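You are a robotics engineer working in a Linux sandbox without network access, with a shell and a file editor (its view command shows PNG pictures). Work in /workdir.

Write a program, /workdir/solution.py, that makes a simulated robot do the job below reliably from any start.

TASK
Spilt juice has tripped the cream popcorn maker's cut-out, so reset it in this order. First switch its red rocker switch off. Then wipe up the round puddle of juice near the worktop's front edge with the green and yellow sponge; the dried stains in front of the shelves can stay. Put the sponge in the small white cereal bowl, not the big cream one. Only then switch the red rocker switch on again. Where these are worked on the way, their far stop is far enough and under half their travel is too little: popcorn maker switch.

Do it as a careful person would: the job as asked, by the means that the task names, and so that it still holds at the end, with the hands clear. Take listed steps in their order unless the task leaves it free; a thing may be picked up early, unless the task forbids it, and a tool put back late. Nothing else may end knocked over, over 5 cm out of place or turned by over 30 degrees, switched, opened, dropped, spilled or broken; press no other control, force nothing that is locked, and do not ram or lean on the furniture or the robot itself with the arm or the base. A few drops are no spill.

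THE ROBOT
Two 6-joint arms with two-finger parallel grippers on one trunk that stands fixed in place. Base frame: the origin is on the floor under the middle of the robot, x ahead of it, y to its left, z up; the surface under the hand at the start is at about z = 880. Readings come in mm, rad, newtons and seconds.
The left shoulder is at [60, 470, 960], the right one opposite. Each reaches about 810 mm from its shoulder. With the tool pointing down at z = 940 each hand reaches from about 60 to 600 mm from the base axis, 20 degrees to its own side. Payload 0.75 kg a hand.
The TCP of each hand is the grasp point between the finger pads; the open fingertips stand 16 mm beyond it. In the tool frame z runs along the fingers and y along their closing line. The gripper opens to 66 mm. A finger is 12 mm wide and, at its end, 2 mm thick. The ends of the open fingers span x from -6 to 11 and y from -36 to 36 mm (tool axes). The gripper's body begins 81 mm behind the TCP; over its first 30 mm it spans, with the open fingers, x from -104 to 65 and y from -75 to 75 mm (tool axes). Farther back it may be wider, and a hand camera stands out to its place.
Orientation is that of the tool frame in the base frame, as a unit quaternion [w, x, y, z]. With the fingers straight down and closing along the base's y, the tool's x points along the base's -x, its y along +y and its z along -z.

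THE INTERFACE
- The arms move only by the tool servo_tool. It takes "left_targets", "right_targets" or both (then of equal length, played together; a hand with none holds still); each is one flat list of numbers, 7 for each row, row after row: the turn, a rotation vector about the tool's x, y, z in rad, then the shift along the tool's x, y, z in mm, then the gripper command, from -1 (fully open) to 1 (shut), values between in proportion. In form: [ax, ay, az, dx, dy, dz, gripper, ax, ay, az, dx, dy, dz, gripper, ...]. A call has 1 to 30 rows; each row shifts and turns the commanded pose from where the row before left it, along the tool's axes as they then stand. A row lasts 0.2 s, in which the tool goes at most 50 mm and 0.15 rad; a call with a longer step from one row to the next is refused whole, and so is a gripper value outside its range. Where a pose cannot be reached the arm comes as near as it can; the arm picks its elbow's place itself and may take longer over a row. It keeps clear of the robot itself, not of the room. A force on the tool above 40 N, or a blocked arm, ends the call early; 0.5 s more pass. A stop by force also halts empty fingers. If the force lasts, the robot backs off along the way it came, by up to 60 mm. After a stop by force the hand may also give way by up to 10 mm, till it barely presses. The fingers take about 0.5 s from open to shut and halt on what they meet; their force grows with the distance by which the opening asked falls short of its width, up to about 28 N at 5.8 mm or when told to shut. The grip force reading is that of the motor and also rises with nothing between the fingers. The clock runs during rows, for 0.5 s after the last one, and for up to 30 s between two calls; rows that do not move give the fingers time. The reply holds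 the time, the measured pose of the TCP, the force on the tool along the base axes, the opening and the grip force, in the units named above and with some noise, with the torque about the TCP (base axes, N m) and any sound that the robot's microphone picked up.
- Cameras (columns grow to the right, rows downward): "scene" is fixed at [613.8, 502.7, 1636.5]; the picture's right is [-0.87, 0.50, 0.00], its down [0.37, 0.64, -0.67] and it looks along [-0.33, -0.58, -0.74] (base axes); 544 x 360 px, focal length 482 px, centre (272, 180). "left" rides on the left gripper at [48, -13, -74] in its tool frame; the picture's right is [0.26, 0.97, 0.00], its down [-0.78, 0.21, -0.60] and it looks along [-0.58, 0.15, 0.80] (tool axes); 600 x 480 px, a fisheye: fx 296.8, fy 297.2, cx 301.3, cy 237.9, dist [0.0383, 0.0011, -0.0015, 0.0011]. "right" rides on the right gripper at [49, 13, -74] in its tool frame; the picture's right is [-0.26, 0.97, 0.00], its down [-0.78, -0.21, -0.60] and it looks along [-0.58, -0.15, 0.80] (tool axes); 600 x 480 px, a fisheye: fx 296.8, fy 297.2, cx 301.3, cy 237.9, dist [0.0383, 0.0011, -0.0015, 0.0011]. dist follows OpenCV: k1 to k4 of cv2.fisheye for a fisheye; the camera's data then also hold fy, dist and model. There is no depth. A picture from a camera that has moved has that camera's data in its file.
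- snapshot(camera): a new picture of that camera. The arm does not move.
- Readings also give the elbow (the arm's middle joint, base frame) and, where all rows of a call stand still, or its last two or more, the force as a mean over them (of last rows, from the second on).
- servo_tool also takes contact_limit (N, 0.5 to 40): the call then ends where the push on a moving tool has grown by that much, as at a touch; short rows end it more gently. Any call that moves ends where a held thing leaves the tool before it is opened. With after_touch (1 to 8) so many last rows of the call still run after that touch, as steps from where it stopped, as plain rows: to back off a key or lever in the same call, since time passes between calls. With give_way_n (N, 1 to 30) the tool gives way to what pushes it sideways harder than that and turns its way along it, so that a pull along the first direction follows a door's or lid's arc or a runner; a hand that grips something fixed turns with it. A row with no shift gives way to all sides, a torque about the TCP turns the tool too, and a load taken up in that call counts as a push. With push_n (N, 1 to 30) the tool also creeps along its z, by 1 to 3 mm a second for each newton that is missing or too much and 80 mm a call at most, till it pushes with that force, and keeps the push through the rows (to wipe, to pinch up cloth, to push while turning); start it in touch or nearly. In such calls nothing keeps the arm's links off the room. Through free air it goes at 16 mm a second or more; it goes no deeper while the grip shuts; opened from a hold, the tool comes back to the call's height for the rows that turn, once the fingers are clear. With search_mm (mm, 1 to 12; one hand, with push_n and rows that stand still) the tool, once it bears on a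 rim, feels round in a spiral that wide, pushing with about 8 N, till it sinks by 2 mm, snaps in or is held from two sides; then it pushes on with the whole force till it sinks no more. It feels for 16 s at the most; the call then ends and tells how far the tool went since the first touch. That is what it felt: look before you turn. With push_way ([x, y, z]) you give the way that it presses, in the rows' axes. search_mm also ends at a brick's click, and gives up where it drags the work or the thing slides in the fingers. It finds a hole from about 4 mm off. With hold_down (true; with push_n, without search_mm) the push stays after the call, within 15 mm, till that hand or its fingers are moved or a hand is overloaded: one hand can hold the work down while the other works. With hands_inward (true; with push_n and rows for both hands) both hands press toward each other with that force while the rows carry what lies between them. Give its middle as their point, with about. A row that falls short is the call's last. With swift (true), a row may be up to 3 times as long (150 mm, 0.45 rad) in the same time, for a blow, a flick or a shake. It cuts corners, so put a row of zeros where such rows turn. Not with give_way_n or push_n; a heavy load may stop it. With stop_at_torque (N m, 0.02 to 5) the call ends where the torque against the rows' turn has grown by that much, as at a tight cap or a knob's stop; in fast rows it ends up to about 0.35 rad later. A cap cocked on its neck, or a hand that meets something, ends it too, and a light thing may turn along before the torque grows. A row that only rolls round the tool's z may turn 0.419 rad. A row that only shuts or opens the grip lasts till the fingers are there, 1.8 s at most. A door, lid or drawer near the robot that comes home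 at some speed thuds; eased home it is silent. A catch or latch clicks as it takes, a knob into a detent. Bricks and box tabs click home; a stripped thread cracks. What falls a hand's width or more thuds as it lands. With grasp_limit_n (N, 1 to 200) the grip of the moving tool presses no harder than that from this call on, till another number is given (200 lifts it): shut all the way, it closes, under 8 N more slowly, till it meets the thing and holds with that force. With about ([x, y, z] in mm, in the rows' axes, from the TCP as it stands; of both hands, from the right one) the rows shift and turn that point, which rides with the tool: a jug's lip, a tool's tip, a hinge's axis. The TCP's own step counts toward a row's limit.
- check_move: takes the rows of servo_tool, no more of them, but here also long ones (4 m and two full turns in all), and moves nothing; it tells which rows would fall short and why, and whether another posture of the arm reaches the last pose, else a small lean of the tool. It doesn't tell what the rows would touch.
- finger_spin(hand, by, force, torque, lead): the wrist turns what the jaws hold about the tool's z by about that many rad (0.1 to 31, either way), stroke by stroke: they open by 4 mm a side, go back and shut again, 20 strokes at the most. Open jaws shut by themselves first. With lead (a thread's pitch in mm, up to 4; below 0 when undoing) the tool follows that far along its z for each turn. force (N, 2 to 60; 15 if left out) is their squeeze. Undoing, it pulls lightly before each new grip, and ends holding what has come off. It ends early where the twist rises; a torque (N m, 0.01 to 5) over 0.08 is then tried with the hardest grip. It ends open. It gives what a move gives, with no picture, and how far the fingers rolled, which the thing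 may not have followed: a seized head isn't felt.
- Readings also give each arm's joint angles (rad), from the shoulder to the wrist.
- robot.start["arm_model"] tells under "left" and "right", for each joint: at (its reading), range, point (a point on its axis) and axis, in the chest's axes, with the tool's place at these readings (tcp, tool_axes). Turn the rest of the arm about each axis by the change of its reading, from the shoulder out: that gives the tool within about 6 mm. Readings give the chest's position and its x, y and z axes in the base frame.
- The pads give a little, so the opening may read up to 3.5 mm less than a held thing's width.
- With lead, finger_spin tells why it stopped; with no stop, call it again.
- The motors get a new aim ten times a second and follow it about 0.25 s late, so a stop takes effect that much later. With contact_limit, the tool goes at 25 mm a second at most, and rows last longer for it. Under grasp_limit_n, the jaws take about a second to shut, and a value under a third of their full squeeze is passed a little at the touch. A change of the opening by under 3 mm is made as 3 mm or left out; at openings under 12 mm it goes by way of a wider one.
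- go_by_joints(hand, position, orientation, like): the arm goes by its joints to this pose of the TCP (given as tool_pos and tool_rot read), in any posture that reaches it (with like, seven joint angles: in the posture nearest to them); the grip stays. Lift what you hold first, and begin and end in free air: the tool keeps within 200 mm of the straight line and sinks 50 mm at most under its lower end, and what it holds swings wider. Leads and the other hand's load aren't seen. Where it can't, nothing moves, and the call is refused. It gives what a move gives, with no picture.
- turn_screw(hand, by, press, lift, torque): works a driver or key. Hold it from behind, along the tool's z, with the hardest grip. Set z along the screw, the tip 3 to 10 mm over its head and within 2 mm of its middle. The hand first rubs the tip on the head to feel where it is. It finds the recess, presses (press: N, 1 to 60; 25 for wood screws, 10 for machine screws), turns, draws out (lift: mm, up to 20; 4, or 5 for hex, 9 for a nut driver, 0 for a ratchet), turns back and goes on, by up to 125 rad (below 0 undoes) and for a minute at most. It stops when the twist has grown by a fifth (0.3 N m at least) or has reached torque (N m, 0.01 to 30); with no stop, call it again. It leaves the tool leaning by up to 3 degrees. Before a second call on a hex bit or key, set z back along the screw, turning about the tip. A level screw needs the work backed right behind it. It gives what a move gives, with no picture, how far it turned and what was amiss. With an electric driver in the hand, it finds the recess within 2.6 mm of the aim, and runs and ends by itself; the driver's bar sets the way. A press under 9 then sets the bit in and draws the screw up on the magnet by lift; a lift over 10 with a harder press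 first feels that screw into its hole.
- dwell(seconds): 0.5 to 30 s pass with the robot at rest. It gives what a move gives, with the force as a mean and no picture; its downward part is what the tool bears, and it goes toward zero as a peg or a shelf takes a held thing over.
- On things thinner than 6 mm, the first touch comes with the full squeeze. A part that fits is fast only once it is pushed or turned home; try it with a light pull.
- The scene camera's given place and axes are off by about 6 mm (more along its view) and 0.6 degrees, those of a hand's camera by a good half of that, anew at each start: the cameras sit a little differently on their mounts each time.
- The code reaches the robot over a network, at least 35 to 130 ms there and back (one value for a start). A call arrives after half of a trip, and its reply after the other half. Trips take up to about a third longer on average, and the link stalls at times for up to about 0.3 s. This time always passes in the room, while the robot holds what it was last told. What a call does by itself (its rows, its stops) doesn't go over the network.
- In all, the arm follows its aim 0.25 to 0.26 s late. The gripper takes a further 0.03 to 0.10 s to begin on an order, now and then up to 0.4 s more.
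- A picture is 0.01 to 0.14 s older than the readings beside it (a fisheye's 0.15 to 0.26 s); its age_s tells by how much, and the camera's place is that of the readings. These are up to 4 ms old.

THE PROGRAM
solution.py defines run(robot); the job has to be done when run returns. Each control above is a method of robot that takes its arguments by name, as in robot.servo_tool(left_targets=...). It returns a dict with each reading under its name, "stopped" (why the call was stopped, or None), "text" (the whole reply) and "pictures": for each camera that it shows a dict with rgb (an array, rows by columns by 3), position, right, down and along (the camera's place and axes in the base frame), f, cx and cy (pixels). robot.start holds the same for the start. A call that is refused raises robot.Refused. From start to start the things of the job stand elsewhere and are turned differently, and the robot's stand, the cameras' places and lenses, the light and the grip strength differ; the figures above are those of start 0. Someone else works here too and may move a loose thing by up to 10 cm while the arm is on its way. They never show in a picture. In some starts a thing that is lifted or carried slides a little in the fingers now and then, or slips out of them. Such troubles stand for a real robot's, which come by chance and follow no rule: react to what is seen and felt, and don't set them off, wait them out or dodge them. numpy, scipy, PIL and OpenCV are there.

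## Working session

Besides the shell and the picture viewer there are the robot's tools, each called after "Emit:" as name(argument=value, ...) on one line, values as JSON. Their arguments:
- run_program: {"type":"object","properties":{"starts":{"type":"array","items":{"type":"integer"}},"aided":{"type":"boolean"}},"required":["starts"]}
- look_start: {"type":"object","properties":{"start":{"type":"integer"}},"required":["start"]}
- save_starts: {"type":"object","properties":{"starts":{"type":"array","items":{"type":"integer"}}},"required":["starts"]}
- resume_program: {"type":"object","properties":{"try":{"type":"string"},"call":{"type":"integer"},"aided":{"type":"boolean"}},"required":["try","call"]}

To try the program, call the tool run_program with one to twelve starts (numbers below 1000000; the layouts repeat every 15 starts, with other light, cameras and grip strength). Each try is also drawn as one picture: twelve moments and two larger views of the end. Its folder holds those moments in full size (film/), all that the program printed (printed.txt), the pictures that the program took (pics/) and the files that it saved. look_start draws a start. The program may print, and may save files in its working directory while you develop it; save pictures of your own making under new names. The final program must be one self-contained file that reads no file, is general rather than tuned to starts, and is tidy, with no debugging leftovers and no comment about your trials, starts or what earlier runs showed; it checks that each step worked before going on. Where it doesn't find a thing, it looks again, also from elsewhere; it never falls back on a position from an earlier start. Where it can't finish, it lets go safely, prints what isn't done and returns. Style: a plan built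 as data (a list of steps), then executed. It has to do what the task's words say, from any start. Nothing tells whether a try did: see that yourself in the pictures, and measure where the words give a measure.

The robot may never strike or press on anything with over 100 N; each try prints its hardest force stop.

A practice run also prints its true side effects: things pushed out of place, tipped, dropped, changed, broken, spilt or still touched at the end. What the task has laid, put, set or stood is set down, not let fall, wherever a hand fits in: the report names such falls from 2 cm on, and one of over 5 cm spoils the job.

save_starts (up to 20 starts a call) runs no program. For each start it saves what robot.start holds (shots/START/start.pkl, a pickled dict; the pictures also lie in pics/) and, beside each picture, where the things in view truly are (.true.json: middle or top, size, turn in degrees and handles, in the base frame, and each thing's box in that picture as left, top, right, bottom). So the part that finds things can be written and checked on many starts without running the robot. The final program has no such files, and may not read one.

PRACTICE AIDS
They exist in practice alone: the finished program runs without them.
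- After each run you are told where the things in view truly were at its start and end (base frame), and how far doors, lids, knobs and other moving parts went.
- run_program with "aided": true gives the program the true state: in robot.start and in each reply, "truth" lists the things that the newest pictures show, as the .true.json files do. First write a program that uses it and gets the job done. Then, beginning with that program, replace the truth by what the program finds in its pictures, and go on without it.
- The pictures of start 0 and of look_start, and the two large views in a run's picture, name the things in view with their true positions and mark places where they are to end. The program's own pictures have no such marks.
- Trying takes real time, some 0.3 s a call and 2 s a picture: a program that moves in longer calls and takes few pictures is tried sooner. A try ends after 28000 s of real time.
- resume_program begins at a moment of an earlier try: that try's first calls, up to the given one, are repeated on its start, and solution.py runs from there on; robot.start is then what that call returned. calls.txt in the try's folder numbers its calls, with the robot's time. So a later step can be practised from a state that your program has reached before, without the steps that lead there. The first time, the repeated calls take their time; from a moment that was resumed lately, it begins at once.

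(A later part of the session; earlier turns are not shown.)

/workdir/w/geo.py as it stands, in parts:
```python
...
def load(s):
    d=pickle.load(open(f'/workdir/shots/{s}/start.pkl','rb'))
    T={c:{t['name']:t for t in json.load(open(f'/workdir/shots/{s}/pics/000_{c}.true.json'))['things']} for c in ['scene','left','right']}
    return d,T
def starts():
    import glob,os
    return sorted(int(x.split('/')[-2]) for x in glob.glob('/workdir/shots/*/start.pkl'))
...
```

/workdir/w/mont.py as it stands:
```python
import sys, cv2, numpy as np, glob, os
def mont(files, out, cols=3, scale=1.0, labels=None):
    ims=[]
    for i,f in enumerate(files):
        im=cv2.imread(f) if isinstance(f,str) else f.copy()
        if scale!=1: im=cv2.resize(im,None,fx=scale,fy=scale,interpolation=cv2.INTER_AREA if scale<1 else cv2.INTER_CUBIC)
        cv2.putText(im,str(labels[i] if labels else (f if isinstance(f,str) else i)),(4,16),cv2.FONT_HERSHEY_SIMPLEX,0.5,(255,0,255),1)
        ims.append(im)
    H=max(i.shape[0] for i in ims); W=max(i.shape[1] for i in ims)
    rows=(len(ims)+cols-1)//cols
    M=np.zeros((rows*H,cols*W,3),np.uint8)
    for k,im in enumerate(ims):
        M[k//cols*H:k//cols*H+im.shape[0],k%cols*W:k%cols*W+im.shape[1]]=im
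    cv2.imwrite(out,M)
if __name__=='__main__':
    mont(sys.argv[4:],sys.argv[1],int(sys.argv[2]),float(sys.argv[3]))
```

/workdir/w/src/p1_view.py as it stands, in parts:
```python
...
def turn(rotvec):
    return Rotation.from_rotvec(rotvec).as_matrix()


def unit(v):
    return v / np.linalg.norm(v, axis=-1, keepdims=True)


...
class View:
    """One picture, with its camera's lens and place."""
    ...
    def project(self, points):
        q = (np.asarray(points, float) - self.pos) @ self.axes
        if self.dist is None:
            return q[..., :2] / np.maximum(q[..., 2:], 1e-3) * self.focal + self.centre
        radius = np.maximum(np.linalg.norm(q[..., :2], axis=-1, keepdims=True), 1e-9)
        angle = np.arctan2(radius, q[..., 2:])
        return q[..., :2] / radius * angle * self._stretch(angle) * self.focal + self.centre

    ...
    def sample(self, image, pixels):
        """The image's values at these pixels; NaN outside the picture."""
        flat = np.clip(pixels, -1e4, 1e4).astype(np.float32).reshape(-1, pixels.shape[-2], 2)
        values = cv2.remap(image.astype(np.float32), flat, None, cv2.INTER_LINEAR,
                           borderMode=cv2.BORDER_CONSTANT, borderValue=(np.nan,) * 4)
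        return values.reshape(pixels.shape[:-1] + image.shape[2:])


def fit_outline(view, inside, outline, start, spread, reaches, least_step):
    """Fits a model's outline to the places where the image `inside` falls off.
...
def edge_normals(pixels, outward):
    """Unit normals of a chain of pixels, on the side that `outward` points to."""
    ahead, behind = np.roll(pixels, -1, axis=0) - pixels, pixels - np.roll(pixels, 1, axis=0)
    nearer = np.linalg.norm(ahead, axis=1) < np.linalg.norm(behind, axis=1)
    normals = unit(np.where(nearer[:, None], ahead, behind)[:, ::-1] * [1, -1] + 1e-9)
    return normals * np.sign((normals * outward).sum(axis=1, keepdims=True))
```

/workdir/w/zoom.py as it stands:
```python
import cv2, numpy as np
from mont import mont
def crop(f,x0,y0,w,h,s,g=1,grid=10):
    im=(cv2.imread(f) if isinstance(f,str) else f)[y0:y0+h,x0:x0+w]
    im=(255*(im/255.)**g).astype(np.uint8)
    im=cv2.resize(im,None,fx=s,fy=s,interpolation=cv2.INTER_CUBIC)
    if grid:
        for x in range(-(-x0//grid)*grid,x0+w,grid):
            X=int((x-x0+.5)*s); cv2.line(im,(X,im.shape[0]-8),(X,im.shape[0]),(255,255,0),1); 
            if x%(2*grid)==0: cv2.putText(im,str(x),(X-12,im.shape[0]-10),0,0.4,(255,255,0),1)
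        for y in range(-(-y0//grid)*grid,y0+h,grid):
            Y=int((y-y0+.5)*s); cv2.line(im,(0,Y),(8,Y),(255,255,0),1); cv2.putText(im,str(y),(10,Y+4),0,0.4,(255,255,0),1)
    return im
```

View /workdir/w/m1.png

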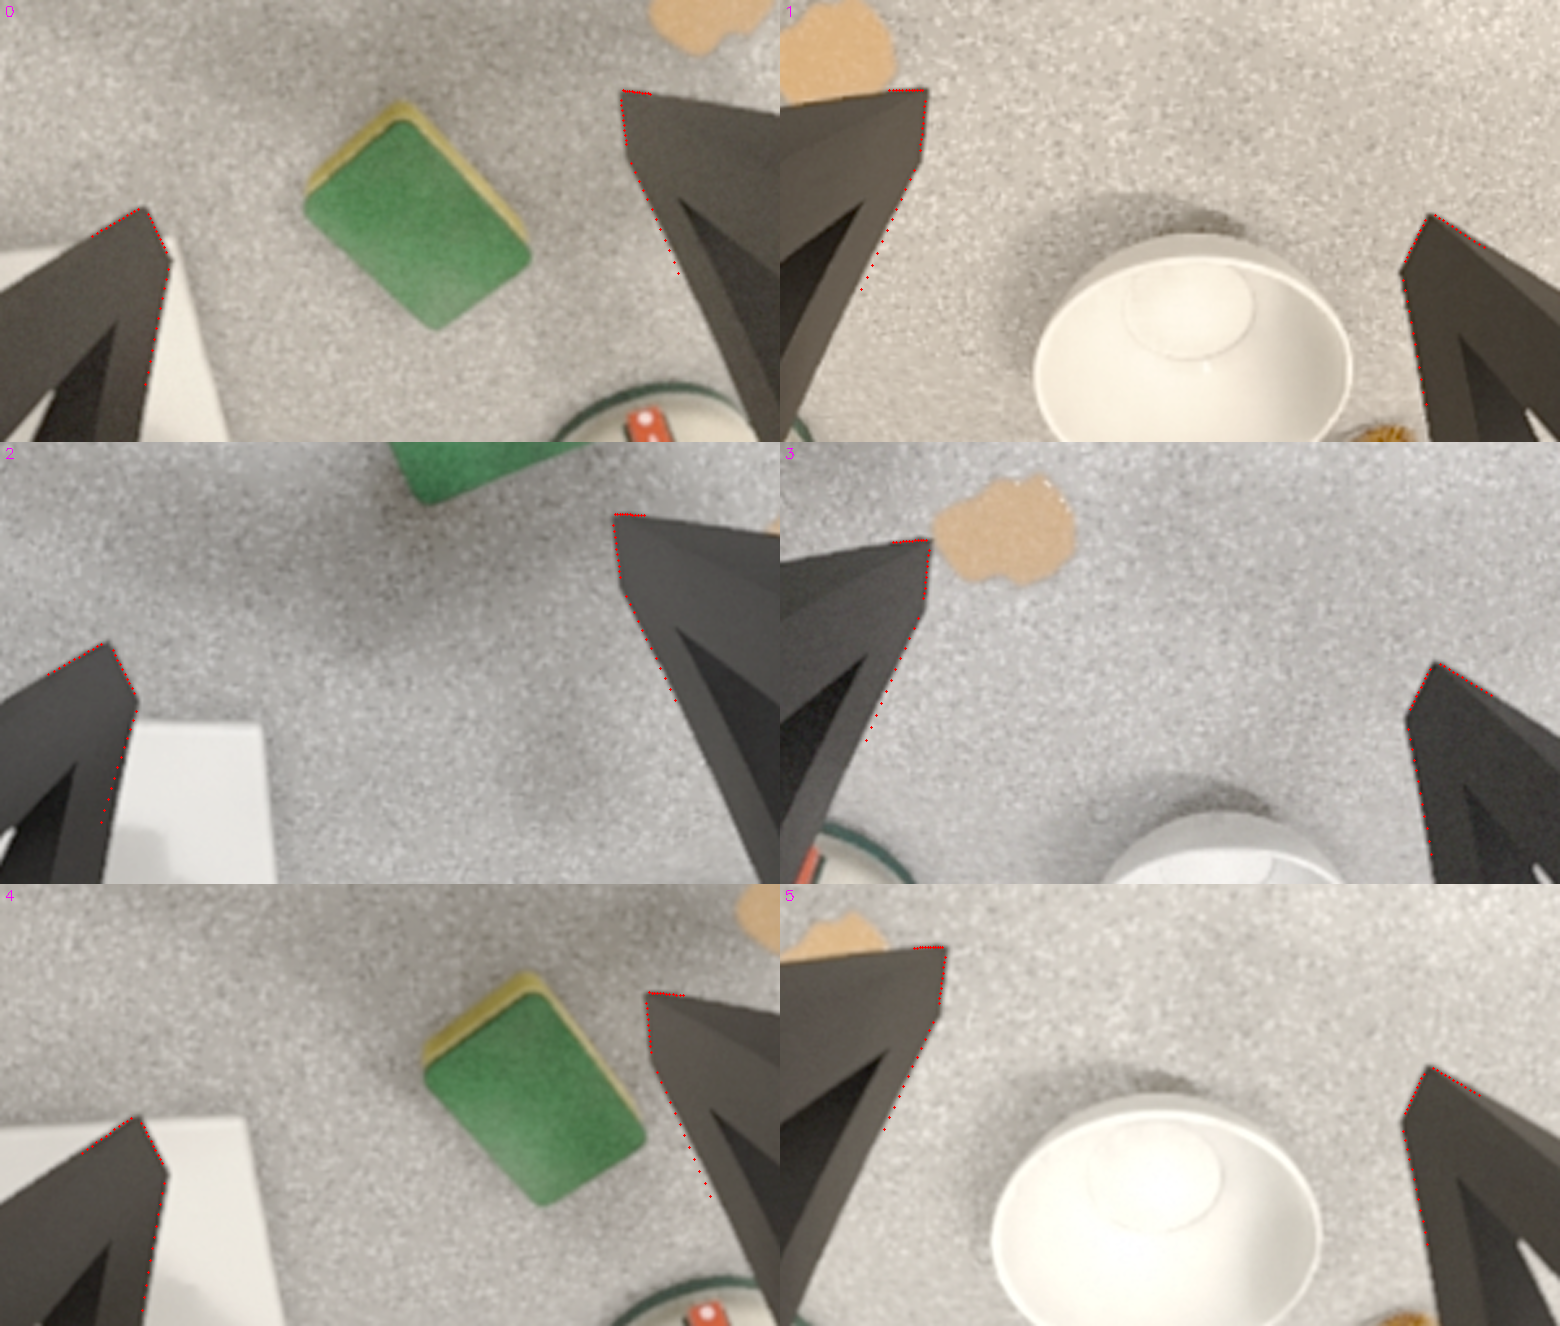

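```bash
cd /workdir/w; cat > src/p2_find.py <<'E'


# --------------------------------------------------------------------------- the things

WORKTOP = 880.0
AREA = np.array([[160.0, -460.0], [800.0, 460.0]])     # the part of the worktop within the arms' reach
CELL = 2.0                                             # grain of the top-down maps

SPONGE = np.array([90.0, 60.0, 32.0])
SPONGE_CORNER, SCOURER = 6.0, 8.0
BOWL_RADIUS, BOWL_HEIGHT = 75.0, 68.0
TIP_NEAR, TIP_FAR, TIP_END = 9.3, -0.4, 16.0           # a fingertip's corners (tool x) and end (tool z)
OPENING = 66.0


def top_down(view, image, z):
    """The image as a map of the level plane at height z; NaN where it shows nothing."""
    x, y = np.meshgrid(*[np.arange(lo, hi, CELL) for lo, hi in AREA.T], indexing="ij")
    points = np.stack([x, y, np.full_like(x, z)], axis=-1)
    values = view.sample(image, view.project(points))
    rays = unit(points - view.pos)
    values[(rays @ view.axes[:, 2] < 0.45) | (rays[..., 2] > -0.12)] = np.nan
    return values, points


def robot_mask(view):
    """Black parts of the picture: the fingers, the arms and the lens's rim."""
    smooth = cv2.GaussianBlur(view.rgb, (0, 0), 1.5)
    black = (smooth.max(axis=2) < 0.36) & (np.ptp(smooth, axis=2) < 0.05 + 0.2 * smooth.mean(axis=2))
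    black = cv2.morphologyEx(black.astype(np.uint8), cv2.MORPH_OPEN, np.ones((5, 5)))
    return cv2.dilate(black, np.ones((7, 7))) > 0


def unhidden(view, image):
    return np.where(robot_mask(view), np.nan, image)


def greenness(view):
    red, green, blue = cv2.split(cv2.GaussianBlur(view.rgb, (0, 0), 0.6))
    return np.clip((green - np.maximum(red, blue)) / (green + 0.08) / 0.25, 0, 1)


def yellowness(view):
    red, green, blue = cv2.split(cv2.GaussianBlur(view.rgb, (0, 0), 0.6))
    yellow = np.clip(((green - blue) / (green + 0.08) - 0.15) / 0.3, 0, 1)
    return yellow * np.clip((0.17 - np.abs(np.log((red + 0.02) / (green + 0.02)) - 0.05)) / 0.06 + 1, 0, 1)


def fingertip_outline(camera_side):
    """The open fingertips' outline in the tool frame, as the hand's camera sees it."""
    points, beside = [], []
    for side in (-1, 1):
        upper, lower = (0.39, 0.18) if side == camera_side else (0.31, 0.22)
        near, far = (np.array([x, side * OPENING / 2, TIP_END]) for x in (TIP_NEAR, TIP_FAR))
        for start, along, out in ((near, [16 * upper, 0, -16], [1, 0, 0]), (near, far - near, [0, 0, 1]),
                                  (far, [-16 * lower, 0, -16], [-1, 0, 0])):
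            edge = start + np.outer(np.linspace(0.15, 0.85, 10), along)
            points.append(edge)
            beside.append(edge + 0.5 * np.array(out))
    return np.concatenate(points), np.concatenate(beside)


def find_fingertips(view, tcp, attitude):
    """How far (tool axes) the open fingertips appear from where the readings put them, or None."""
    points, beside = fingertip_outline(np.sign((view.pos - tcp) @ attitude[:, 1]))

    def outline(shift):
        return tcp + (points + shift) @ attitude.T, tcp + (beside + shift) @ attitude.T

    dark = -np.clip(cv2.GaussianBlur(view.rgb.max(axis=2), (0, 0), 0.6), 0.15, 1.0)
    pixels, outer = (view.project(p) for p in outline(np.zeros(3)))
    normals = edge_normals(pixels, outer - pixels)
    shifts = np.array(list(itertools.product(np.arange(-12, 12.1, 1.5), repeat=3)))
    tries = view.project(outline(shifts[:, None])[0])
    contrast = view.sample(dark, tries - 3 * normals) - view.sample(dark, tries + 3 * normals)
    start = shifts[np.clip(np.nan_to_num(contrast), -0.4, 0.4).mean(axis=1).argmax()]
    shift, share = fit_outline(view, dark, outline, start, [5, 5, 5], (5, 3, 2), 0.1)
    return shift if share > 0.7 else None


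def rounded_rectangle(length, width, radius, count=96):
    """Points round a rectangle with round corners, and their outward normals."""
    half = np.array([length, width]) / 2 - radius
    corners = half * np.array([[1, 1], [-1, 1], [-1, -1], [1, -1], [1, 1]])
    angles = [np.linspace(i, i + 1, 9) * np.pi / 2 for i in range(4)] + [np.array([2 * np.pi])]
    chain = np.concatenate([c + radius * np.c_[np.cos(a), np.sin(a)] for c, a in zip(corners, angles)])
    run = np.r_[0, np.cumsum(np.linalg.norm(np.diff(chain, axis=0), axis=1))]
    at = np.linspace(0, run[-1], count, endpoint=False)
    points = np.c_[np.interp(at, run, chain[:, 0]), np.interp(at, run, chain[:, 1])]
    normals = unit(points - np.clip(points, -half, half))
    return np.c_[points, np.zeros(count)], np.c_[normals, np.zeros(count)]


def slab_outline(view, rim, normals, face, axes, depth):
    """The outline of a slab with this face (its z points out of the face), as the camera sees it."""
    points, outward = face + rim @ axes.T, normals @ axes.T
    side_seen = ((view.pos - points) * outward).sum(axis=1) > 0
    points = points - np.outer(side_seen * depth, axes[:, 2])
    return points, points + 0.5 * np.where(side_seen[:, None], -axes[:, 2], outward)


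def match_sponge(view, colour, z):
    """The place and turn at which a sponge-sized patch of this colour fits the level z best."""
    values, points = top_down(view, unhidden(view, 2 * colour - 1), z)
    values = np.nan_to_num(values)
    u, v = np.meshgrid(*[np.arange(-34, 35) * CELL] * 2, indexing="ij")
    best = (-np.inf, None, None)
    for yaw in np.radians(np.arange(0, 180, 6)):
        out = np.maximum(np.abs(u * np.cos(yaw) + v * np.sin(yaw)) - SPONGE[0] / 2,
                         np.abs(v * np.cos(yaw) - u * np.sin(yaw)) - SPONGE[1] / 2)
        inner, ring = (out < 0).astype(np.float32), ((out > 0) & (out < 12)).astype(np.float32)
        score = (cv2.filter2D(values, -1, inner) - 1.5 * cv2.filter2D(np.maximum(values, 0), -1, ring)) / inner.sum()
        at = np.unravel_index(score.argmax(), score.shape)
        best = max(best, (score[at], points[at], yaw), key=lambda b: b[0])
    return best


def find_sponge(view, z=WORKTOP + SPONGE[2]):
    """The sponge's top face: its middle, its axes and the share of its outline that is seen; or None."""
    rim, normals = rounded_rectangle(SPONGE[0], SPONGE[1], SPONGE_CORNER)
    for colour, depth in ((greenness(view), SCOURER), (yellowness(view), SPONGE[2] - SCOURER)):
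        score, face, yaw = match_sponge(view, colour, z)
        if score < 0.25:
            continue

        def axes(p):
            return turn([p[3], p[4], 0]) @ turn(p[5] * UP)

        def outline(p):
            return slab_outline(view, rim, normals, p[:3], axes(p), depth)

        reach = np.clip(3000 / np.linalg.norm(face - view.pos), 5, 30)
        p, share = fit_outline(view, unhidden(view, colour), outline, [*face, 0, 0, yaw],
                               [20, 20, 4, 0.03, 0.03, 0.3], (reach, reach / 2, 4, 2, 2), 0.3)
        if share > 0.4:
            return {"top": p[:3], "axes": axes(p), "share": share}
    return None
E
cat > devload.py <<'E'
import pickle, glob, time, json
for f in ('p1_view','p2_find'): exec(open(f'/workdir/w/src/{f}.py').read())
from geo import load, starts, q2R
from zoom import crop, mont
np.set_printoptions(precision=1,suppress=True,linewidth=200)
def handview(d,shift=None):
    v=View(d['cam'])
    if shift is not None: v.pos=v.pos-d['R']@shift
    return v
def draw(v,P,col=(0,0,255),im=None):
    im=v.raw[...,::-1].astype(np.uint8).copy() if im is None else im
    for u in v.project(P).reshape(-1,2): cv2.circle(im,tuple(np.round(u).astype(int)),1,col,-1)
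    return im
def sponge_pts(v,s):
    rim,n=rounded_rectangle(90,60,SPONGE_CORNER); return slab_outline(v,rim,n,s['top'],s['axes'],SCOURER)[0]
E
cat > a4.py <<'E'
from devload import *
D='/workdir/runs/003_start0/'
sh=None
for t in ('open0','sw130','sw70','sw20','sp140','sp45'):
    d=pickle.load(open(D+t+'.pkl','rb')); x=find_fingertips(View(d['cam']),d['p'],d['R']); print(t,np.round(x,2).tolist()); sh=x if sh is None else sh
ims=[]
for t in ('open0','sw130','sp140','sp90','sp60','sp45'):
    d=pickle.load(open(D+t+'.pkl','rb')); v=handview(d,sh); t0=time.time(); s=find_sponge(v); 
    print(t,s['top'],np.degrees(Rotation.from_matrix(s['axes']).as_euler('ZYX')),s['share'],time.time()-t0); ims.append(draw(v,sponge_pts(v,s)))
    for depth0 in (1,):
        def ol(p):
            rim,n=rounded_rectangle(p[6],60,p[7]); return slab_outline(v,rim,n,p[:3],turn([p[3],p[4],0])@s['axes']@turn(p[5]*UP),p[8])
        p,q=fit_outline(v,unhidden(v,greenness(v)),ol,[*s['top'],0,0,0,90,6,8],[20,20,20,.1,.1,.1,3,3,3],(5,3,2,2),0.3); print('    free',p[:3],np.degrees(p[3:6]),p[6:],q)
mont(ims,'m1.png',3,0.9)
E
python3 a4.py
```

```text
open0 [-0.04, -1.08, 2.75]
sw130 [-0.14, -1.63, 2.1]
sw70 [0.3, -1.26, 2.14]
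sw20 [0.18, -1.39, 2.32]
sp140 [-0.26, -1.42, 3.19]
sp45 [-0.42, -1.4, 3.16]
open0 [ 433.7 -188.6  925.3] [26.7  1.6 -2.1] 1.0 0.45928001403808594
    free [ 432.9 -188.6  926.4] [ 0.9 -0.3  0.3] [89.1  6.2  8. ] 1.0
sw130 [ 424.9 -201.1  924.7] [117.6  -8.8  -0.4] 0.7083333333333334 0.47493767738342285
    free [ 416.4 -186.1  934.9] [0.6 0.3 0.1] [79.6  6.7  7.5] 0.71875
sp140 [ 430.  -200.5  923.6] [27.5  1.3 -4.2] 0.6979166666666666 0.47184157371520996
    free [ 430.4 -200.3  923.7] [ 0.6 -0.9  0.3] [87.9  7.5  8. ] 0.7083333333333334
sp90 [ 431.3 -195.7  916.3] [27.5  3.3 -5.2] 0.84375 0.49422121047973633
    free [ 429.9 -196.4  917. ] [ 2.  -1.8  0.5] [87.9  7.2  5.7] 0.84375
sp60 [ 429.7 -192.9  915.9] [28.   2.3 -4.8] 0.9375 0.4808778762817383
    free [ 428.6 -193.5  916.5] [ 1.1 -1.2  0.2] [88.   7.   6.8] 0.9375
sp45 [ 429.3 -191.6  915.1] [27.9  1.8 -4.7] 1.0 0.47488999366760254
    free [ 428.5 -192.   915.5] [ 0.8 -0.7  0.2] [88.   6.5  8.2] 1.0
```

View /workdir/w/m1.png

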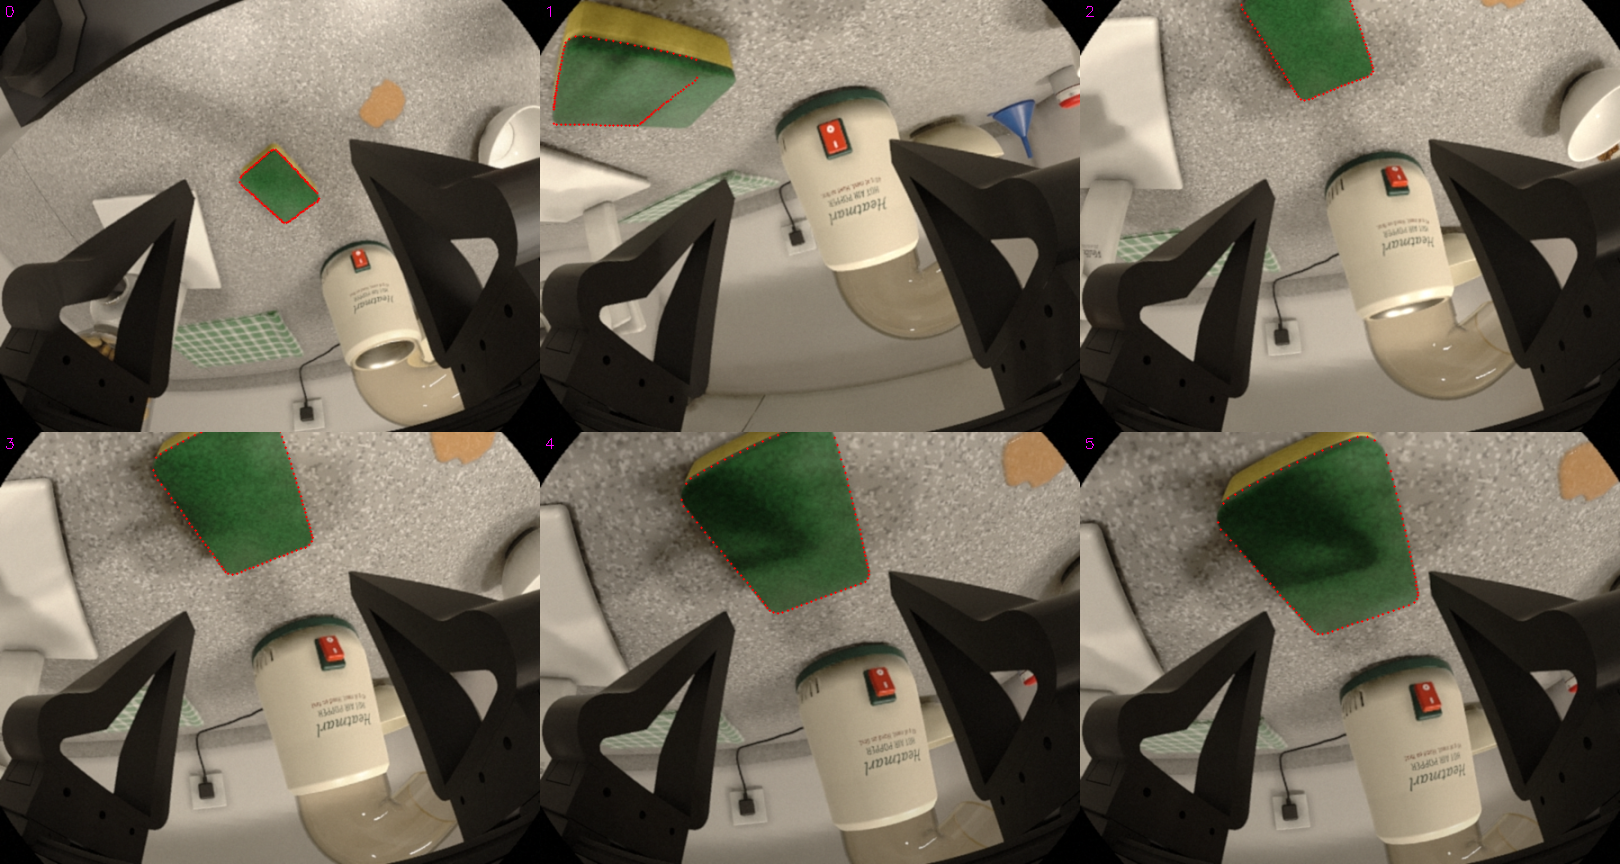

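```bash
cd /workdir/w; cat > a5.py <<'E'
from devload import *
np.set_printoptions(precision=2)
D='/workdir/runs/003_start0/'
sh=np.array([0,-1.35,2.5])
def marks(v):
    r,g,b=cv2.split(v.rgb)
    red=((r>2.0*g)&(r>2.0*b)&(r>.35)).astype(np.uint8)
    n,l,st,ce=cv2.connectedComponentsWithStats(red); k=1+np.argmax(st[1:,4])
    hull=cv2.convexHull(np.argwhere(l==k)[:,::-1]); m=np.zeros_like(red); cv2.fillConvexPoly(m,hull,1); m2=cv2.erode(m,np.ones((5,5)))
    w=((g>0.6*r)&(m2>0)).astype(np.uint8); n,l2,st2,ce2=cv2.connectedComponentsWithStats(w); o=np.argsort(-st2[1:,4])[:2]+1
    # bezel + rocker contour
    lab=(cv2.GaussianBlur(g,(0,0),.5)<0.62*np.median(g[(cv2.dilate(m,np.ones((31,31)))>0)&(cv2.dilate(m,np.ones((21,21)))==0)])).astype(np.uint8)|m
    n,l3=cv2.connectedComponents(lab); bm=(l3==l3[m>0][0]).astype(np.uint8)
    big=cv2.resize(cv2.GaussianBlur(bm.astype(np.float32),(0,0),.8),None,fx=4,fy=4)>0.5
    c=max(cv2.findContours(big.astype(np.uint8),cv2.RETR_EXTERNAL,cv2.CHAIN_APPROX_NONE)[0],key=len)[:,0]; c=(c+.5)/4-.5
    big=cv2.resize(cv2.GaussianBlur(m.astype(np.float32),(0,0),.8),None,fx=4,fy=4)>0.5
    c2=max(cv2.findContours(big.astype(np.uint8),cv2.RETR_EXTERNAL,cv2.CHAIN_APPROX_NONE)[0],key=len)[:,0]; c2=(c2+.5)/4-.5
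    return ce2[o],c[::len(c)//40],c2[::len(c2)//40]
V=[]
for t in ('sw130','sw70','sw40','sw20','off130','off70','off40','off20','sp90','sp60','sp45'):
    d=pickle.load(open(D+t+'.pkl','rb')); v=handview(d,sh); V.append((t,d,v,v.pos.copy(),v.axes.copy(),*marks(v)))
def sd(hullpts,c):
    h=cv2.convexHull(hullpts.astype(np.float32))[:,0].astype(float); idx=cv2.convexHull(hullpts.astype(np.float32),returnPoints=False)[:,0]; h=hullpts[idx]
    e=np.roll(h,-1,0)-h; n=unit(np.c_[e[:,1],-e[:,0]]); n*=np.sign(((h-h.mean(0))*n).sum(1))[:,None]
    return ((c[:,None]-h[None])*n[None]).sum(2).max(1)
F=np.array([[0,0,-1],[0,1,0],[1,0,0]],float).T; F=np.array([[0,0,1],[0,1,0],[-1,0,0]],float).T  # x up, y, z out
def model(x,i,draw_=False):
    t,d,v,p0,a0,m,c,c2=V[i]
    E=turn(x[0:3] if t[:2]!='sp' else x[3:6]); v.pos=d['p']+E@(p0-d['p']); v.axes=E@a0
    bl,bw,br,bf,bd,bt,rl,rw,rf,rd,mo,mi,bz=x[6:19]
    on=t[:2]=='sw'; piv=(np.array([575,-110,931.]) if on else np.array([578,-107,931.]))+x[19+3*i:22+3*i]
    Y=turn([0,0,0 if on else -0.02])
    B=Y@turn([0,bt,0])@F; rim,_=rounded_rectangle(bl,bw,br,60); face=piv+B[:,2]*bf+[0,0,bz]
    P=np.r_[face+rim@B.T,face+rim@B.T-B[:,2]*bd]
    K=Y@turn([0,np.radians(12 if on else -12),0])@F; rim,_=rounded_rectangle(rl,rw,1.5,60); f2=piv+K[:,2]*rf
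    Q=f2+rim@K.T; Q2=Q-K[:,2]*rd
    M=np.array([f2-K[:,0]*mo,f2+K[:,0]*mi])
    if draw_: return np.r_[P,Q,M]
    return np.r_[sd(v.project(np.r_[P,Q]),c),sd(v.project(np.r_[Q,Q2]),c2),3*(v.project(M)-m).ravel()]
x0=np.r_[np.zeros(6),32,22,3,2,5,0.0,26,17,7,4,7.2,7.2,0,np.zeros(3*len(V))]
sg=np.r_[np.ones(6)*.1,np.ones(5)*5,.2,5,5,.3,5,5,5,2,np.ones(3*len(V))*2]
r=least_squares(lambda x:np.r_[np.concatenate([model(x,i) for i in range(len(V))]),(x-x0)/sg*2],x0,loss='soft_l1',x_scale=sg,max_nfev=40)
x=r.x; print(np.degrees(x[:6])); print(dict(zip('bl,bw,br,bf,bd,bt,rl,rw,rf,rd,mo,mi,bz'.split(','),x[6:19].round(2).tolist()))); print(x[19:].reshape(-1,3)); print([model(x,i).std().round(2) for i in range(len(V))])
ims=[]
for i in (0,3,4,7,8,10):
    P=model(x,i,True); v=V[i][2]; u=v.project(P); o=(u.mean(0)-50).astype(int); im=crop(v.raw[...,::-1].astype(np.uint8),*o,100,100,4.5,1,0)
    for q in u: cv2.circle(im,tuple(((q-o+.5)*4.5).astype(int)),1,(255,255,0),-1)
    ims.append(im)
mont(ims,'m1.png',3)
E
time python3 a5.py
```

```text
[ 5.95  3.62 -7.65  4.28  1.68 -5.45]
{'bl': 34.72, 'bw': 25.04, 'br': -0.58, 'bf': 0.66, 'bd': 4.37, 'bt': -0.01, 'rl': 27.19, 'rw': 17.56, 'rf': 6.98, 'rd': 6.46, 'mo': 6.85, 'mi': 8.1, 'bz': -0.51}
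[[-0.53 -1.7  -0.86]
 [-0.07  0.38 -0.29]
 [ 0.33  2.49  0.55]
 [ 0.65  3.66  0.87]
 [-0.24 -2.   -0.24]
 [ 0.24  0.01  0.97]
 [ 0.49  2.51  0.64]
 [ 0.6   3.42  0.96]
 [ 0.06 -0.86 -0.74]
 [-0.    0.4   0.32]
 [-0.12  0.71  0.39]]
[np.float64(16.56), np.float64(1.16), np.float64(23.2), np.float64(1.38), np.float64(1.49), np.float64(1.18), np.float64(1.06), np.float64(1.24), np.float64(1.32), np.float64(1.03), np.float64(1.05)]<string>:16: RuntimeWarning: invalid value encountered in divide

real	0m9.657s
user	0m13.022s
sys	0m0.120s
```

View /workdir/w/m1.png

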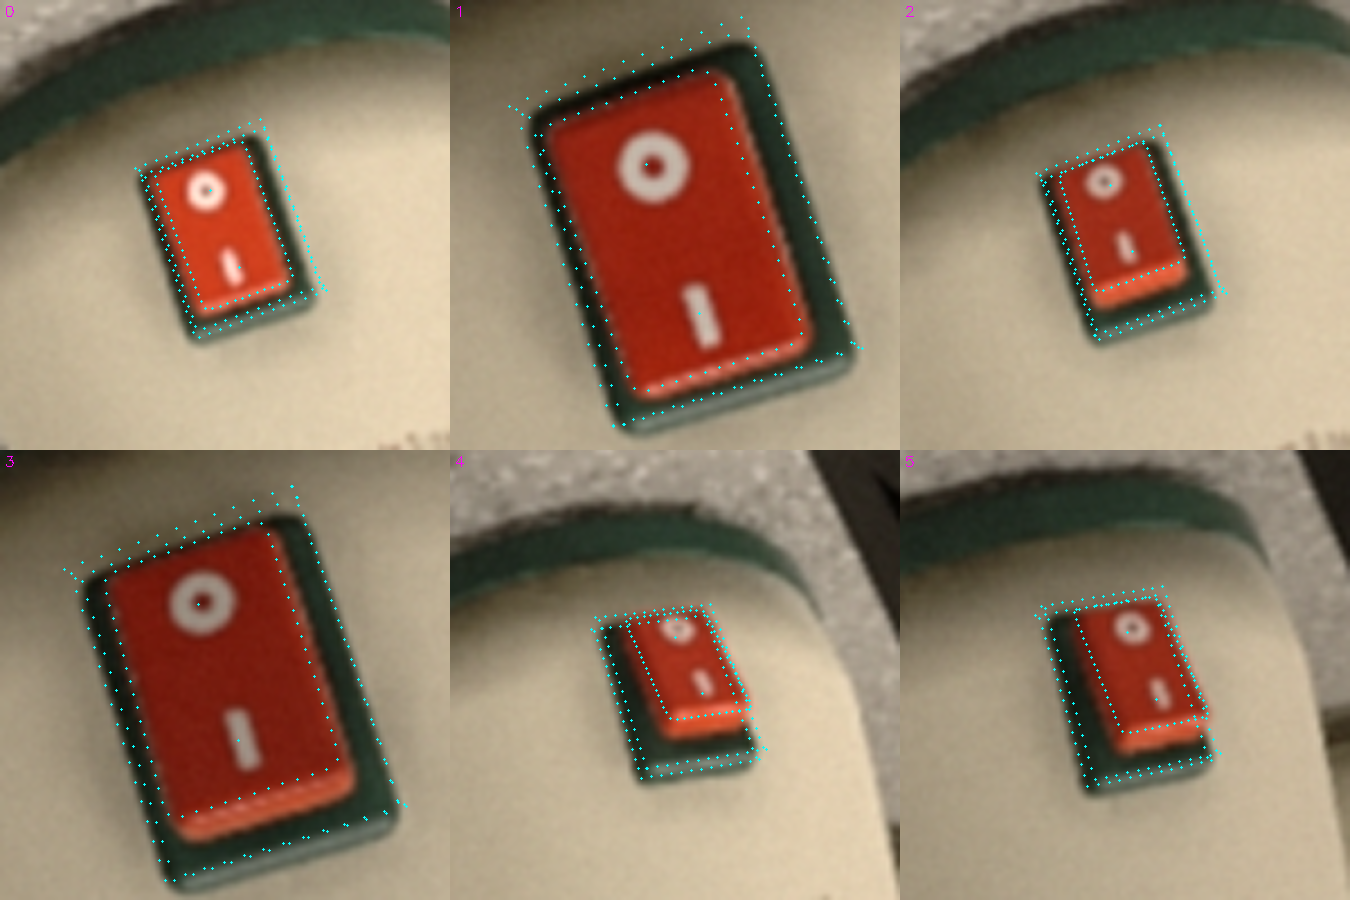

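```bash
cd /workdir/w; cat >> src/p2_find.py <<'E'


def juice_map(view):
    """A top-down map of the worktop: 1 where it is juice-coloured, 0 where not, NaN where unseen."""
    red, green, blue = cv2.split(cv2.GaussianBlur(view.rgb, (0, 0), 0.8) + 0.02)
    warm, pale = np.log(red / green), np.log(green / blue)
    juice = (warm > 0.1) & (pale > 0.13) & (pale > 0.5 * warm) & (pale < 2.8 * warm) & (red > 0.5)
    return top_down(view, unhidden(view, juice.astype(np.float32)), WORKTOP)


def find_puddles(view):
    """Round, even, juice-coloured patches that lie on the bare worktop, the best first."""
    values, points = juice_map(view)
    colours, _ = top_down(view, cv2.GaussianBlur(view.rgb, (0, 0), 1.0), WORKTOP)
    bare = (np.ptp(colours, axis=2) < 0.2 * colours.mean(axis=2)) & (colours.mean(axis=2) > 0.45)
    disc = cv2.getStructuringElement(cv2.MORPH_ELLIPSE, (7, 7))
    mask = cv2.morphologyEx((values > 0.5).astype(np.uint8), cv2.MORPH_CLOSE, disc)
    count, labels = cv2.connectedComponents(cv2.morphologyEx(mask, cv2.MORPH_OPEN, disc))
    found = []
    for label in range(1, count):
        patch = (labels == label).astype(np.uint8)
        middle = points[patch > 0].mean(axis=0)
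        radius = np.linalg.norm(points[patch > 0] - middle, axis=1).max()
        area = patch.sum() * CELL ** 2
        ring = cv2.dilate(patch, disc, iterations=3) > cv2.dilate(patch, disc)
        found.append({"middle": middle, "radius": radius, "area": area, "round": area / (np.pi * radius ** 2 + 1),
                      "bare": bare[ring].mean(), "even": np.nanstd(colours[patch > 0][:, 0]) / np.nanmean(colours[patch > 0][:, 0]),
                      "col": np.nanmedian(colours[patch > 0], axis=0)})
    return found
E
cat > a6.py <<'E'
from devload import *
np.set_printoptions(precision=2)
for s in starts()[:26]:
    d,T=load(s)
    for cam in ('scene','right','left'):
        v=View(d['pictures'][cam])
        for f in find_puddles(v):
            if f['area']>500: print(s,cam,f['middle'][:2].round(),'r %.0f a %.0f round %.2f bare %.2f even %.2f'%(f['radius'],f['area'],f['round'],f['bare'],f['even']),f['col'])
E
python3 a6.py
```

```text
0 scene [370. -30.] r 36 a 2744 round 0.69 bare 1.00 even 0.04 [1.13 0.93 0.67]
0 right [366. -37.] r 34 a 2632 round 0.71 bare 1.00 even 0.05 [1.18 0.93 0.66]
0 left [356. -34.] r 36 a 2508 round 0.60 bare 0.70 even 0.04 [1.11 0.87 0.6 ]
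0 left [544. 318.] r 38 a 2572 round 0.56 bare 0.76 even 0.10 [0.7  0.51 0.27]
2 scene [377.  81.] r 33 a 2484 round 0.72 bare 1.00 even 0.03 [1.14 0.92 0.69]
2 scene [555. 421.] r 25 a 1444 round 0.75 bare 0.43 even 0.13 [0.79 0.62 0.44]
2 right [371.  84.] r 26 a 1148 round 0.55 bare 0.65 even 0.02 [1.21 0.97 0.73]
2 left [353.  66.] r 34 a 2532 round 0.69 bare 0.94 even 0.03 [1.14 0.92 0.68]
3 scene [371. -53.] r 36 a 2916 round 0.70 bare 1.00 even 0.05 [1.13 0.9  0.65]
3 right [365. -16.] r 36 a 2880 round 0.70 bare 1.00 even 0.04 [1.13 0.89 0.62]
3 left [543. 331.] r 42 a 2844 round 0.52 bare 0.70 even 0.08 [0.71 0.5  0.25]
4 scene [416. -21.] r 33 a 2532 round 0.75 bare 1.00 even 0.03 [1.16 0.93 0.69]
4 scene [ 750. -228.] r 16 a 592 round 0.73 bare 0.20 even 0.16 [0.56 0.5  0.39]
4 right [ 202. -264.] r 61 a 3516 round 0.30 bare 0.29 even 0.09 [0.54 0.43 0.32]
4 right [ 223. -354.] r 18 a 536 round 0.51 bare 0.43 even 0.14 [0.6 0.5 0.4]
4 right [405. -35.] r 34 a 2476 round 0.68 bare 0.82 even 0.03 [1.16 0.93 0.68]
4 left [231. -70.] r 100 a 5236 round 0.17 bare 0.46 even 0.12 [0.58 0.51 0.4 ]
4 left [212. 153.] r 35 a 1192 round 0.31 bare 0.42 even 0.07 [0.54 0.45 0.33]
4 left [649. 336.] r 49 a 4188 round 0.56 bare 0.99 even 0.11 [0.71 0.5  0.26]
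5 scene [377. -85.] r 35 a 2620 round 0.68 bare 1.00 even 0.04 [1.18 0.94 0.69]
5 right [374. -85.] r 35 a 1860 round 0.47 bare 0.73 even 0.03 [1.11 0.89 0.66]
6 scene [224.  97.] r 52 a 2960 round 0.35 bare 0.41 even 0.10 [0.55 0.45 0.34]
6 scene [221. -94.] r 40 a 1220 round 0.24 bare 0.31 even 0.03 [0.54 0.48 0.36]
6 scene [413. -77.] r 31 a 2204 round 0.74 bare 1.00 even 0.03 [1.2  0.96 0.71]
6 right [222. -37.] r 72 a 2744 round 0.17 bare 0.29 even 0.18 [0.6  0.52 0.39]
6 right [ 242. -355.] r 73 a 2956 round 0.18 bare 0.49 even 0.18 [0.57 0.48 0.37]
6 left [224. 415.] r 53 a 2436 round 0.28 bare 0.46 even 0.12 [0.56 0.48 0.36]
6 left [600. 444.] r 31 a 1312 round 0.42 bare 1.00 even 0.03 [1.21 1.07 0.86]
7 scene [226. 185.] r 35 a 1916 round 0.49 bare 0.28 even 0.06 [0.51 0.39 0.28]
7 scene [423.  20.] r 34 a 2644 round 0.71 bare 1.00 even 0.03 [1.2  0.96 0.69]
7 right [213. -14.] r 31 a 1080 round 0.36 bare 0.70 even 0.10 [0.59 0.5  0.38]
7 right [ 245. -243.] r 90 a 4012 round 0.16 bare 0.53 even 0.12 [0.63 0.54 0.43]
7 left [220. 149.] r 49 a 1640 round 0.22 bare 0.44 even 0.15 [0.57 0.5  0.38]
7 left [239. -97.] r 91 a 2856 round 0.11 bare 0.51 even 0.08 [0.58 0.51 0.4 ]
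7 left [656. 361.] r 52 a 4220 round 0.49 bare 0.98 even 0.12 [0.7  0.49 0.28]
8 scene [216.  96.] r 89 a 6096 round 0.24 bare 0.51 even 0.09 [0.61 0.53 0.41]
8 scene [419.  13.] r 34 a 2664 round 0.72 bare 1.00 even 0.03 [1.17 0.94 0.69]
8 right [ 229. -241.] r 43 a 2128 round 0.36 bare 0.25 even 0.06 [0.51 0.39 0.29]
8 right [240. -49.] r 27 a 776 round 0.33 bare 0.47 even 0.09 [0.61 0.54 0.43]
8 right [417.   9.] r 33 a 2352 round 0.69 bare 0.80 even 0.03 [1.2  0.96 0.72]
8 left [203. 141.] r 43 a 1648 round 0.28 bare 0.43 even 0.11 [0.57 0.49 0.39]
8 left [ 229. -108.] r 72 a 2464 round 0.15 bare 0.50 even 0.08 [0.58 0.51 0.4 ]
8 left [418.  16.] r 36 a 2192 round 0.53 bare 0.71 even 0.02 [1.11 0.89 0.65]
8 left [622. 369.] r 48 a 3256 round 0.45 bare 0.69 even 0.09 [0.7  0.49 0.24]
9 scene [428. -24.] r 34 a 2544 round 0.71 bare 1.00 even 0.03 [1.18 0.95 0.69]
9 right [ 230. -315.] r 91 a 4632 round 0.18 bare 0.50 even 0.14 [0.63 0.55 0.45]
9 right [400. -41.] r 24 a 1024 round 0.59 bare 0.66 even 0.03 [1.25 1.   0.75]
9 left [184. 132.] r 45 a 1800 round 0.28 bare 0.43 even 0.13 [0.57 0.47 0.36]
9 left [ 212. -186.] r 42 a 1332 round 0.24 bare 0.45 even 0.08 [0.63 0.56 0.45]
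9 left [212. -83.] r 34 a 920 round 0.26 bare 0.39 even 0.07 [0.57 0.5  0.4 ]
9 left [579. 298.] r 41 a 3132 round 0.61 bare 0.98 even 0.11 [0.7  0.49 0.26]
10 scene [370. -23.] r 30 a 2228 round 0.81 bare 1.00 even 0.03 [1.21 1.01 0.8 ]
10 scene [ 571. -313.] r 101 a 11616 round 0.36 bare 0.88 even 0.28 [0.72 0.62 0.46]
10 scene [563. 350.] r 50 a 3352 round 0.43 bare 0.96 even 0.09 [0.77 0.58 0.37]
10 right [ 191. -400.] r 25 a 716 round 0.38 bare 0.81 even 0.06 [0.71 0.63 0.52]
10 left [368. -41.] r 32 a 2504 round 0.79 bare 0.84 even 0.03 [1.08 0.88 0.68]
10 left [575. 304.] r 40 a 2196 round 0.43 bare 0.66 even 0.09 [0.65 0.49 0.28]
11 scene [364.  20.] r 35 a 2716 round 0.71 bare 1.00 even 0.05 [1.14 0.91 0.64]
11 left [353.   4.] r 37 a 2904 round 0.69 bare 1.00 even 0.04 [1.09 0.85 0.58]
11 left [528. 348.] r 38 a 2044 round 0.44 bare 0.70 even 0.11 [0.7  0.49 0.27]
12 scene [368. -41.] r 34 a 2564 round 0.69 bare 1.00 even 0.03 [1.25 1.01 0.75]
12 scene [554. 333.] r 48 a 3280 round 0.45 bare 0.88 even 0.10 [0.78 0.57 0.34]
12 right [ 201. -370.] r 38 a 1116 round 0.24 bare 0.86 even 0.06 [0.62 0.53 0.41]
12 left [358. -42.] r 37 a 2292 round 0.54 bare 0.69 even 0.03 [1.11 0.87 0.61]
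12 left [522. 305.] r 32 a 1516 round 0.48 bare 0.62 even 0.08 [0.68 0.49 0.28]
14 scene [378. -79.] r 32 a 1696 round 0.54 bare 1.00 even 0.06 [1.19 1.01 0.84]
14 scene [556. 294.] r 46 a 3620 round 0.54 bare 0.84 even 0.13 [0.66 0.48 0.28]
14 right [376. -75.] r 36 a 2160 round 0.54 bare 0.69 even 0.03 [1.15 0.92 0.66]
15 scene [366. -40.] r 34 a 2656 round 0.71 bare 1.00 even 0.03 [1.21 0.98 0.73]
15 right [364. -40.] r 33 a 2484 round 0.72 bare 0.98 even 0.03 [1.18 0.95 0.71]
15 left [350. -29.] r 37 a 2156 round 0.51 bare 0.83 even 0.05 [1.11 0.88 0.65]
16 scene [237.   6.] r 102 a 4428 round 0.14 bare 0.45 even 0.04 [0.54 0.44 0.35]
16 scene [426. -46.] r 35 a 2744 round 0.70 bare 1.00 even 0.03 [1.16 0.93 0.68]
16 right [ 231. -238.] r 52 a 2896 round 0.35 bare 0.26 even 0.07 [0.53 0.41 0.31]
16 right [ 240. -338.] r 23 a 616 round 0.37 bare 0.43 even 0.14 [0.51 0.43 0.32]
16 right [246. -32.] r 35 a 1532 round 0.41 bare 0.45 even 0.09 [0.6  0.51 0.4 ]
16 left [203. 159.] r 28 a 808 round 0.32 bare 0.46 even 0.07 [0.53 0.44 0.34]
16 left [244. -76.] r 82 a 3232 round 0.15 bare 0.50 even 0.08 [0.59 0.52 0.42]
16 left [619. 358.] r 41 a 3068 round 0.58 bare 0.67 even 0.10 [0.72 0.52 0.24]
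17 scene [352.  73.] r 34 a 2612 round 0.71 bare 1.00 even 0.03 [1.18 0.95 0.69]
17 right [384.  84.] r 34 a 2068 round 0.55 bare 0.69 even 0.02 [1.2  0.96 0.71]
17 left [354.  67.] r 33 a 2476 round 0.71 bare 0.93 even 0.03 [1.12 0.89 0.64]
18 scene [ 360. -292.] r 48 a 2160 round 0.30 bare 0.56 even 0.22 [0.72 0.63 0.47]
18 scene [371. -41.] r 35 a 2588 round 0.67 bare 1.00 even 0.04 [1.15 0.93 0.67]
18 scene [541. 330.] r 63 a 3520 round 0.28 bare 0.96 even 0.11 [0.67 0.52 0.37]
18 right [367. -18.] r 36 a 2908 round 0.70 bare 1.00 even 0.05 [1.19 0.95 0.67]
18 left [371. -35.] r 38 a 1700 round 0.37 bare 0.66 even 0.04 [1.09 0.86 0.57]
18 left [562. 342.] r 46 a 2756 round 0.42 bare 0.68 even 0.11 [0.68 0.49 0.25]
19 scene [424. -23.] r 34 a 2600 round 0.72 bare 1.00 even 0.03 [1.18 0.96 0.7 ]
19 right [ 206. -291.] r 89 a 5632 round 0.23 bare 0.48 even 0.14 [0.55 0.46 0.34]
19 right [395. -37.] r 31 a 1708 round 0.55 bare 0.69 even 0.02 [1.21 0.97 0.72]
19 left [214. 135.] r 43 a 1728 round 0.29 bare 0.43 even 0.11 [0.56 0.48 0.36]
19 left [ 232. -107.] r 90 a 4048 round 0.16 bare 0.42 even 0.13 [0.56 0.49 0.37]
19 left [431. -12.] r 20 a 584 round 0.48 bare 0.62 even 0.03 [1.1  0.9  0.66]
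19 left [643. 327.] r 44 a 2440 round 0.40 bare 0.61 even 0.08 [0.69 0.52 0.32]
20 scene [368. -94.] r 36 a 2936 round 0.71 bare 1.00 even 0.08 [1.14 0.89 0.62]
20 scene [545. 263.] r 16 a 584 round 0.77 bare 0.29 even 0.10 [0.86 0.7  0.58]
20 right [356. -78.] r 20 a 620 round 0.49 bare 0.63 even 0.07 [1.18 0.92 0.65]
20 left [355. -82.] r 26 a 936 round 0.43 bare 0.64 even 0.06 [1.09 0.84 0.57]
20 left [557. 276.] r 34 a 1348 round 0.38 bare 0.59 even 0.08 [0.68 0.49 0.3 ]
21 scene [224.  52.] r 94 a 5732 round 0.21 bare 0.49 even 0.12 [0.66 0.58 0.48]
21 scene [ 426. -112.] r 22 a 1084 round 0.71 bare 0.99 even 0.03 [1.17 0.94 0.71]
21 right [ 232. -274.] r 40 a 1560 round 0.30 bare 0.25 even 0.09 [0.49 0.39 0.3 ]
21 right [230. -31.] r 60 a 2232 round 0.20 bare 0.37 even 0.13 [0.56 0.49 0.38]
21 right [ 243. -354.] r 38 a 1932 round 0.42 bare 0.50 even 0.14 [0.53 0.47 0.35]
21 left [202. 124.] r 36 a 1444 round 0.35 bare 0.43 even 0.10 [0.53 0.46 0.36]
21 left [389. -96.] r 31 a 1084 round 0.36 bare 0.62 even 0.04 [1.08 0.86 0.62]
21 left [592. 241.] r 38 a 2848 round 0.64 bare 0.98 even 0.12 [0.75 0.54 0.27]
22 scene [223. 157.] r 84 a 5256 round 0.24 bare 0.37 even 0.08 [0.59 0.48 0.35]
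22 scene [225. -17.] r 38 a 1716 round 0.37 bare 0.30 even 0.04 [0.53 0.47 0.36]
22 scene [419.   2.] r 36 a 2632 round 0.65 bare 1.00 even 0.03 [1.19 0.96 0.71]
22 scene [595. 354.] r 25 a 1144 round 0.59 bare 0.37 even 0.12 [0.96 0.74 0.5 ]
22 right [211. -28.] r 29 a 908 round 0.35 bare 0.79 even 0.10 [0.61 0.53 0.41]
22 right [ 239. -246.] r 92 a 4244 round 0.16 bare 0.55 even 0.12 [0.64 0.55 0.44]
22 left [214. 150.] r 36 a 1296 round 0.31 bare 0.45 even 0.10 [0.54 0.45 0.34]
22 left [235. -84.] r 99 a 3992 round 0.13 bare 0.51 even 0.07 [0.57 0.5  0.4 ]
22 left [651. 361.] r 47 a 3800 round 0.54 bare 0.98 even 0.11 [0.72 0.5  0.27]
23 scene [415.  15.] r 34 a 2524 round 0.71 bare 1.00 even 0.02 [1.16 0.94 0.71]
23 right [ 223. -212.] r 48 a 2608 round 0.36 bare 0.53 even 0.11 [0.58 0.52 0.42]
23 left [193. 154.] r 22 a 568 round 0.37 bare 0.55 even 0.05 [0.55 0.47 0.35]
23 left [213. -30.] r 31 a 1208 round 0.41 bare 0.24 even 0.08 [0.51 0.45 0.37]
23 left [621. 376.] r 45 a 3108 round 0.49 bare 0.93 even 0.13 [0.71 0.54 0.34]
24 scene [419. -33.] r 33 a 2488 round 0.72 bare 1.00 even 0.03 [1.24 1.01 0.77]
24 right [ 216. -277.] r 63 a 3468 round 0.28 bare 0.39 even 0.07 [0.53 0.44 0.34]
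24 right [ 233. -375.] r 18 a 608 round 0.63 bare 0.32 even 0.17 [0.53 0.45 0.36]
24 right [404. -38.] r 26 a 1316 round 0.62 bare 0.67 even 0.02 [1.23 0.99 0.76]
24 left [191. 116.] r 40 a 1456 round 0.29 bare 0.37 even 0.09 [0.59 0.5  0.39]
24 left [ 217. -200.] r 36 a 1140 round 0.27 bare 0.46 even 0.07 [0.65 0.59 0.5 ]
24 left [ 217. -102.] r 40 a 1208 round 0.24 bare 0.42 even 0.07 [0.59 0.53 0.44]
24 left [583. 288.] r 43 a 2724 round 0.47 bare 0.74 even 0.10 [0.7  0.52 0.3 ]
25 scene [368. -47.] r 30 a 2084 round 0.76 bare 1.00 even 0.03 [1.2  1.02 0.83]
25 scene [549. 325.] r 51 a 4068 round 0.49 bare 0.99 even 0.13 [0.75 0.54 0.31]
25 right [360. -29.] r 33 a 2552 round 0.75 bare 0.87 even 0.05 [1.12 0.91 0.68]
25 left [358. -46.] r 32 a 2052 round 0.62 bare 0.73 even 0.04 [1.07 0.87 0.64]
25 left [569. 306.] r 45 a 3076 round 0.48 bare 0.71 even 0.08 [0.67 0.48 0.26]
26 scene [377.  20.] r 34 a 2524 round 0.71 bare 1.00 even 0.02 [1.19 0.97 0.72]
26 left [346.   7.] r 35 a 2408 round 0.62 bare 0.77 even 0.03 [1.11 0.88 0.63]
26 left [524. 352.] r 38 a 2596 round 0.58 bare 0.73 even 0.09 [0.72 0.52 0.26]
27 scene [371. -15.] r 36 a 2688 round 0.65 bare 1.00 even 0.05 [1.2  0.96 0.7 ]
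27 scene [557. 367.] r 49 a 3548 round 0.47 bare 0.84 even 0.12 [0.72 0.52 0.32]
27 right [357. -34.] r 36 a 2772 round 0.70 bare 1.00 even 0.05 [1.16 0.91 0.64]
27 left [359. -35.] r 36 a 2500 round 0.60 bare 0.71 even 0.05 [1.07 0.84 0.56]
27 left [518. 308.] r 35 a 1912 round 0.50 bare 0.66 even 0.09 [0.7  0.49 0.23]
```

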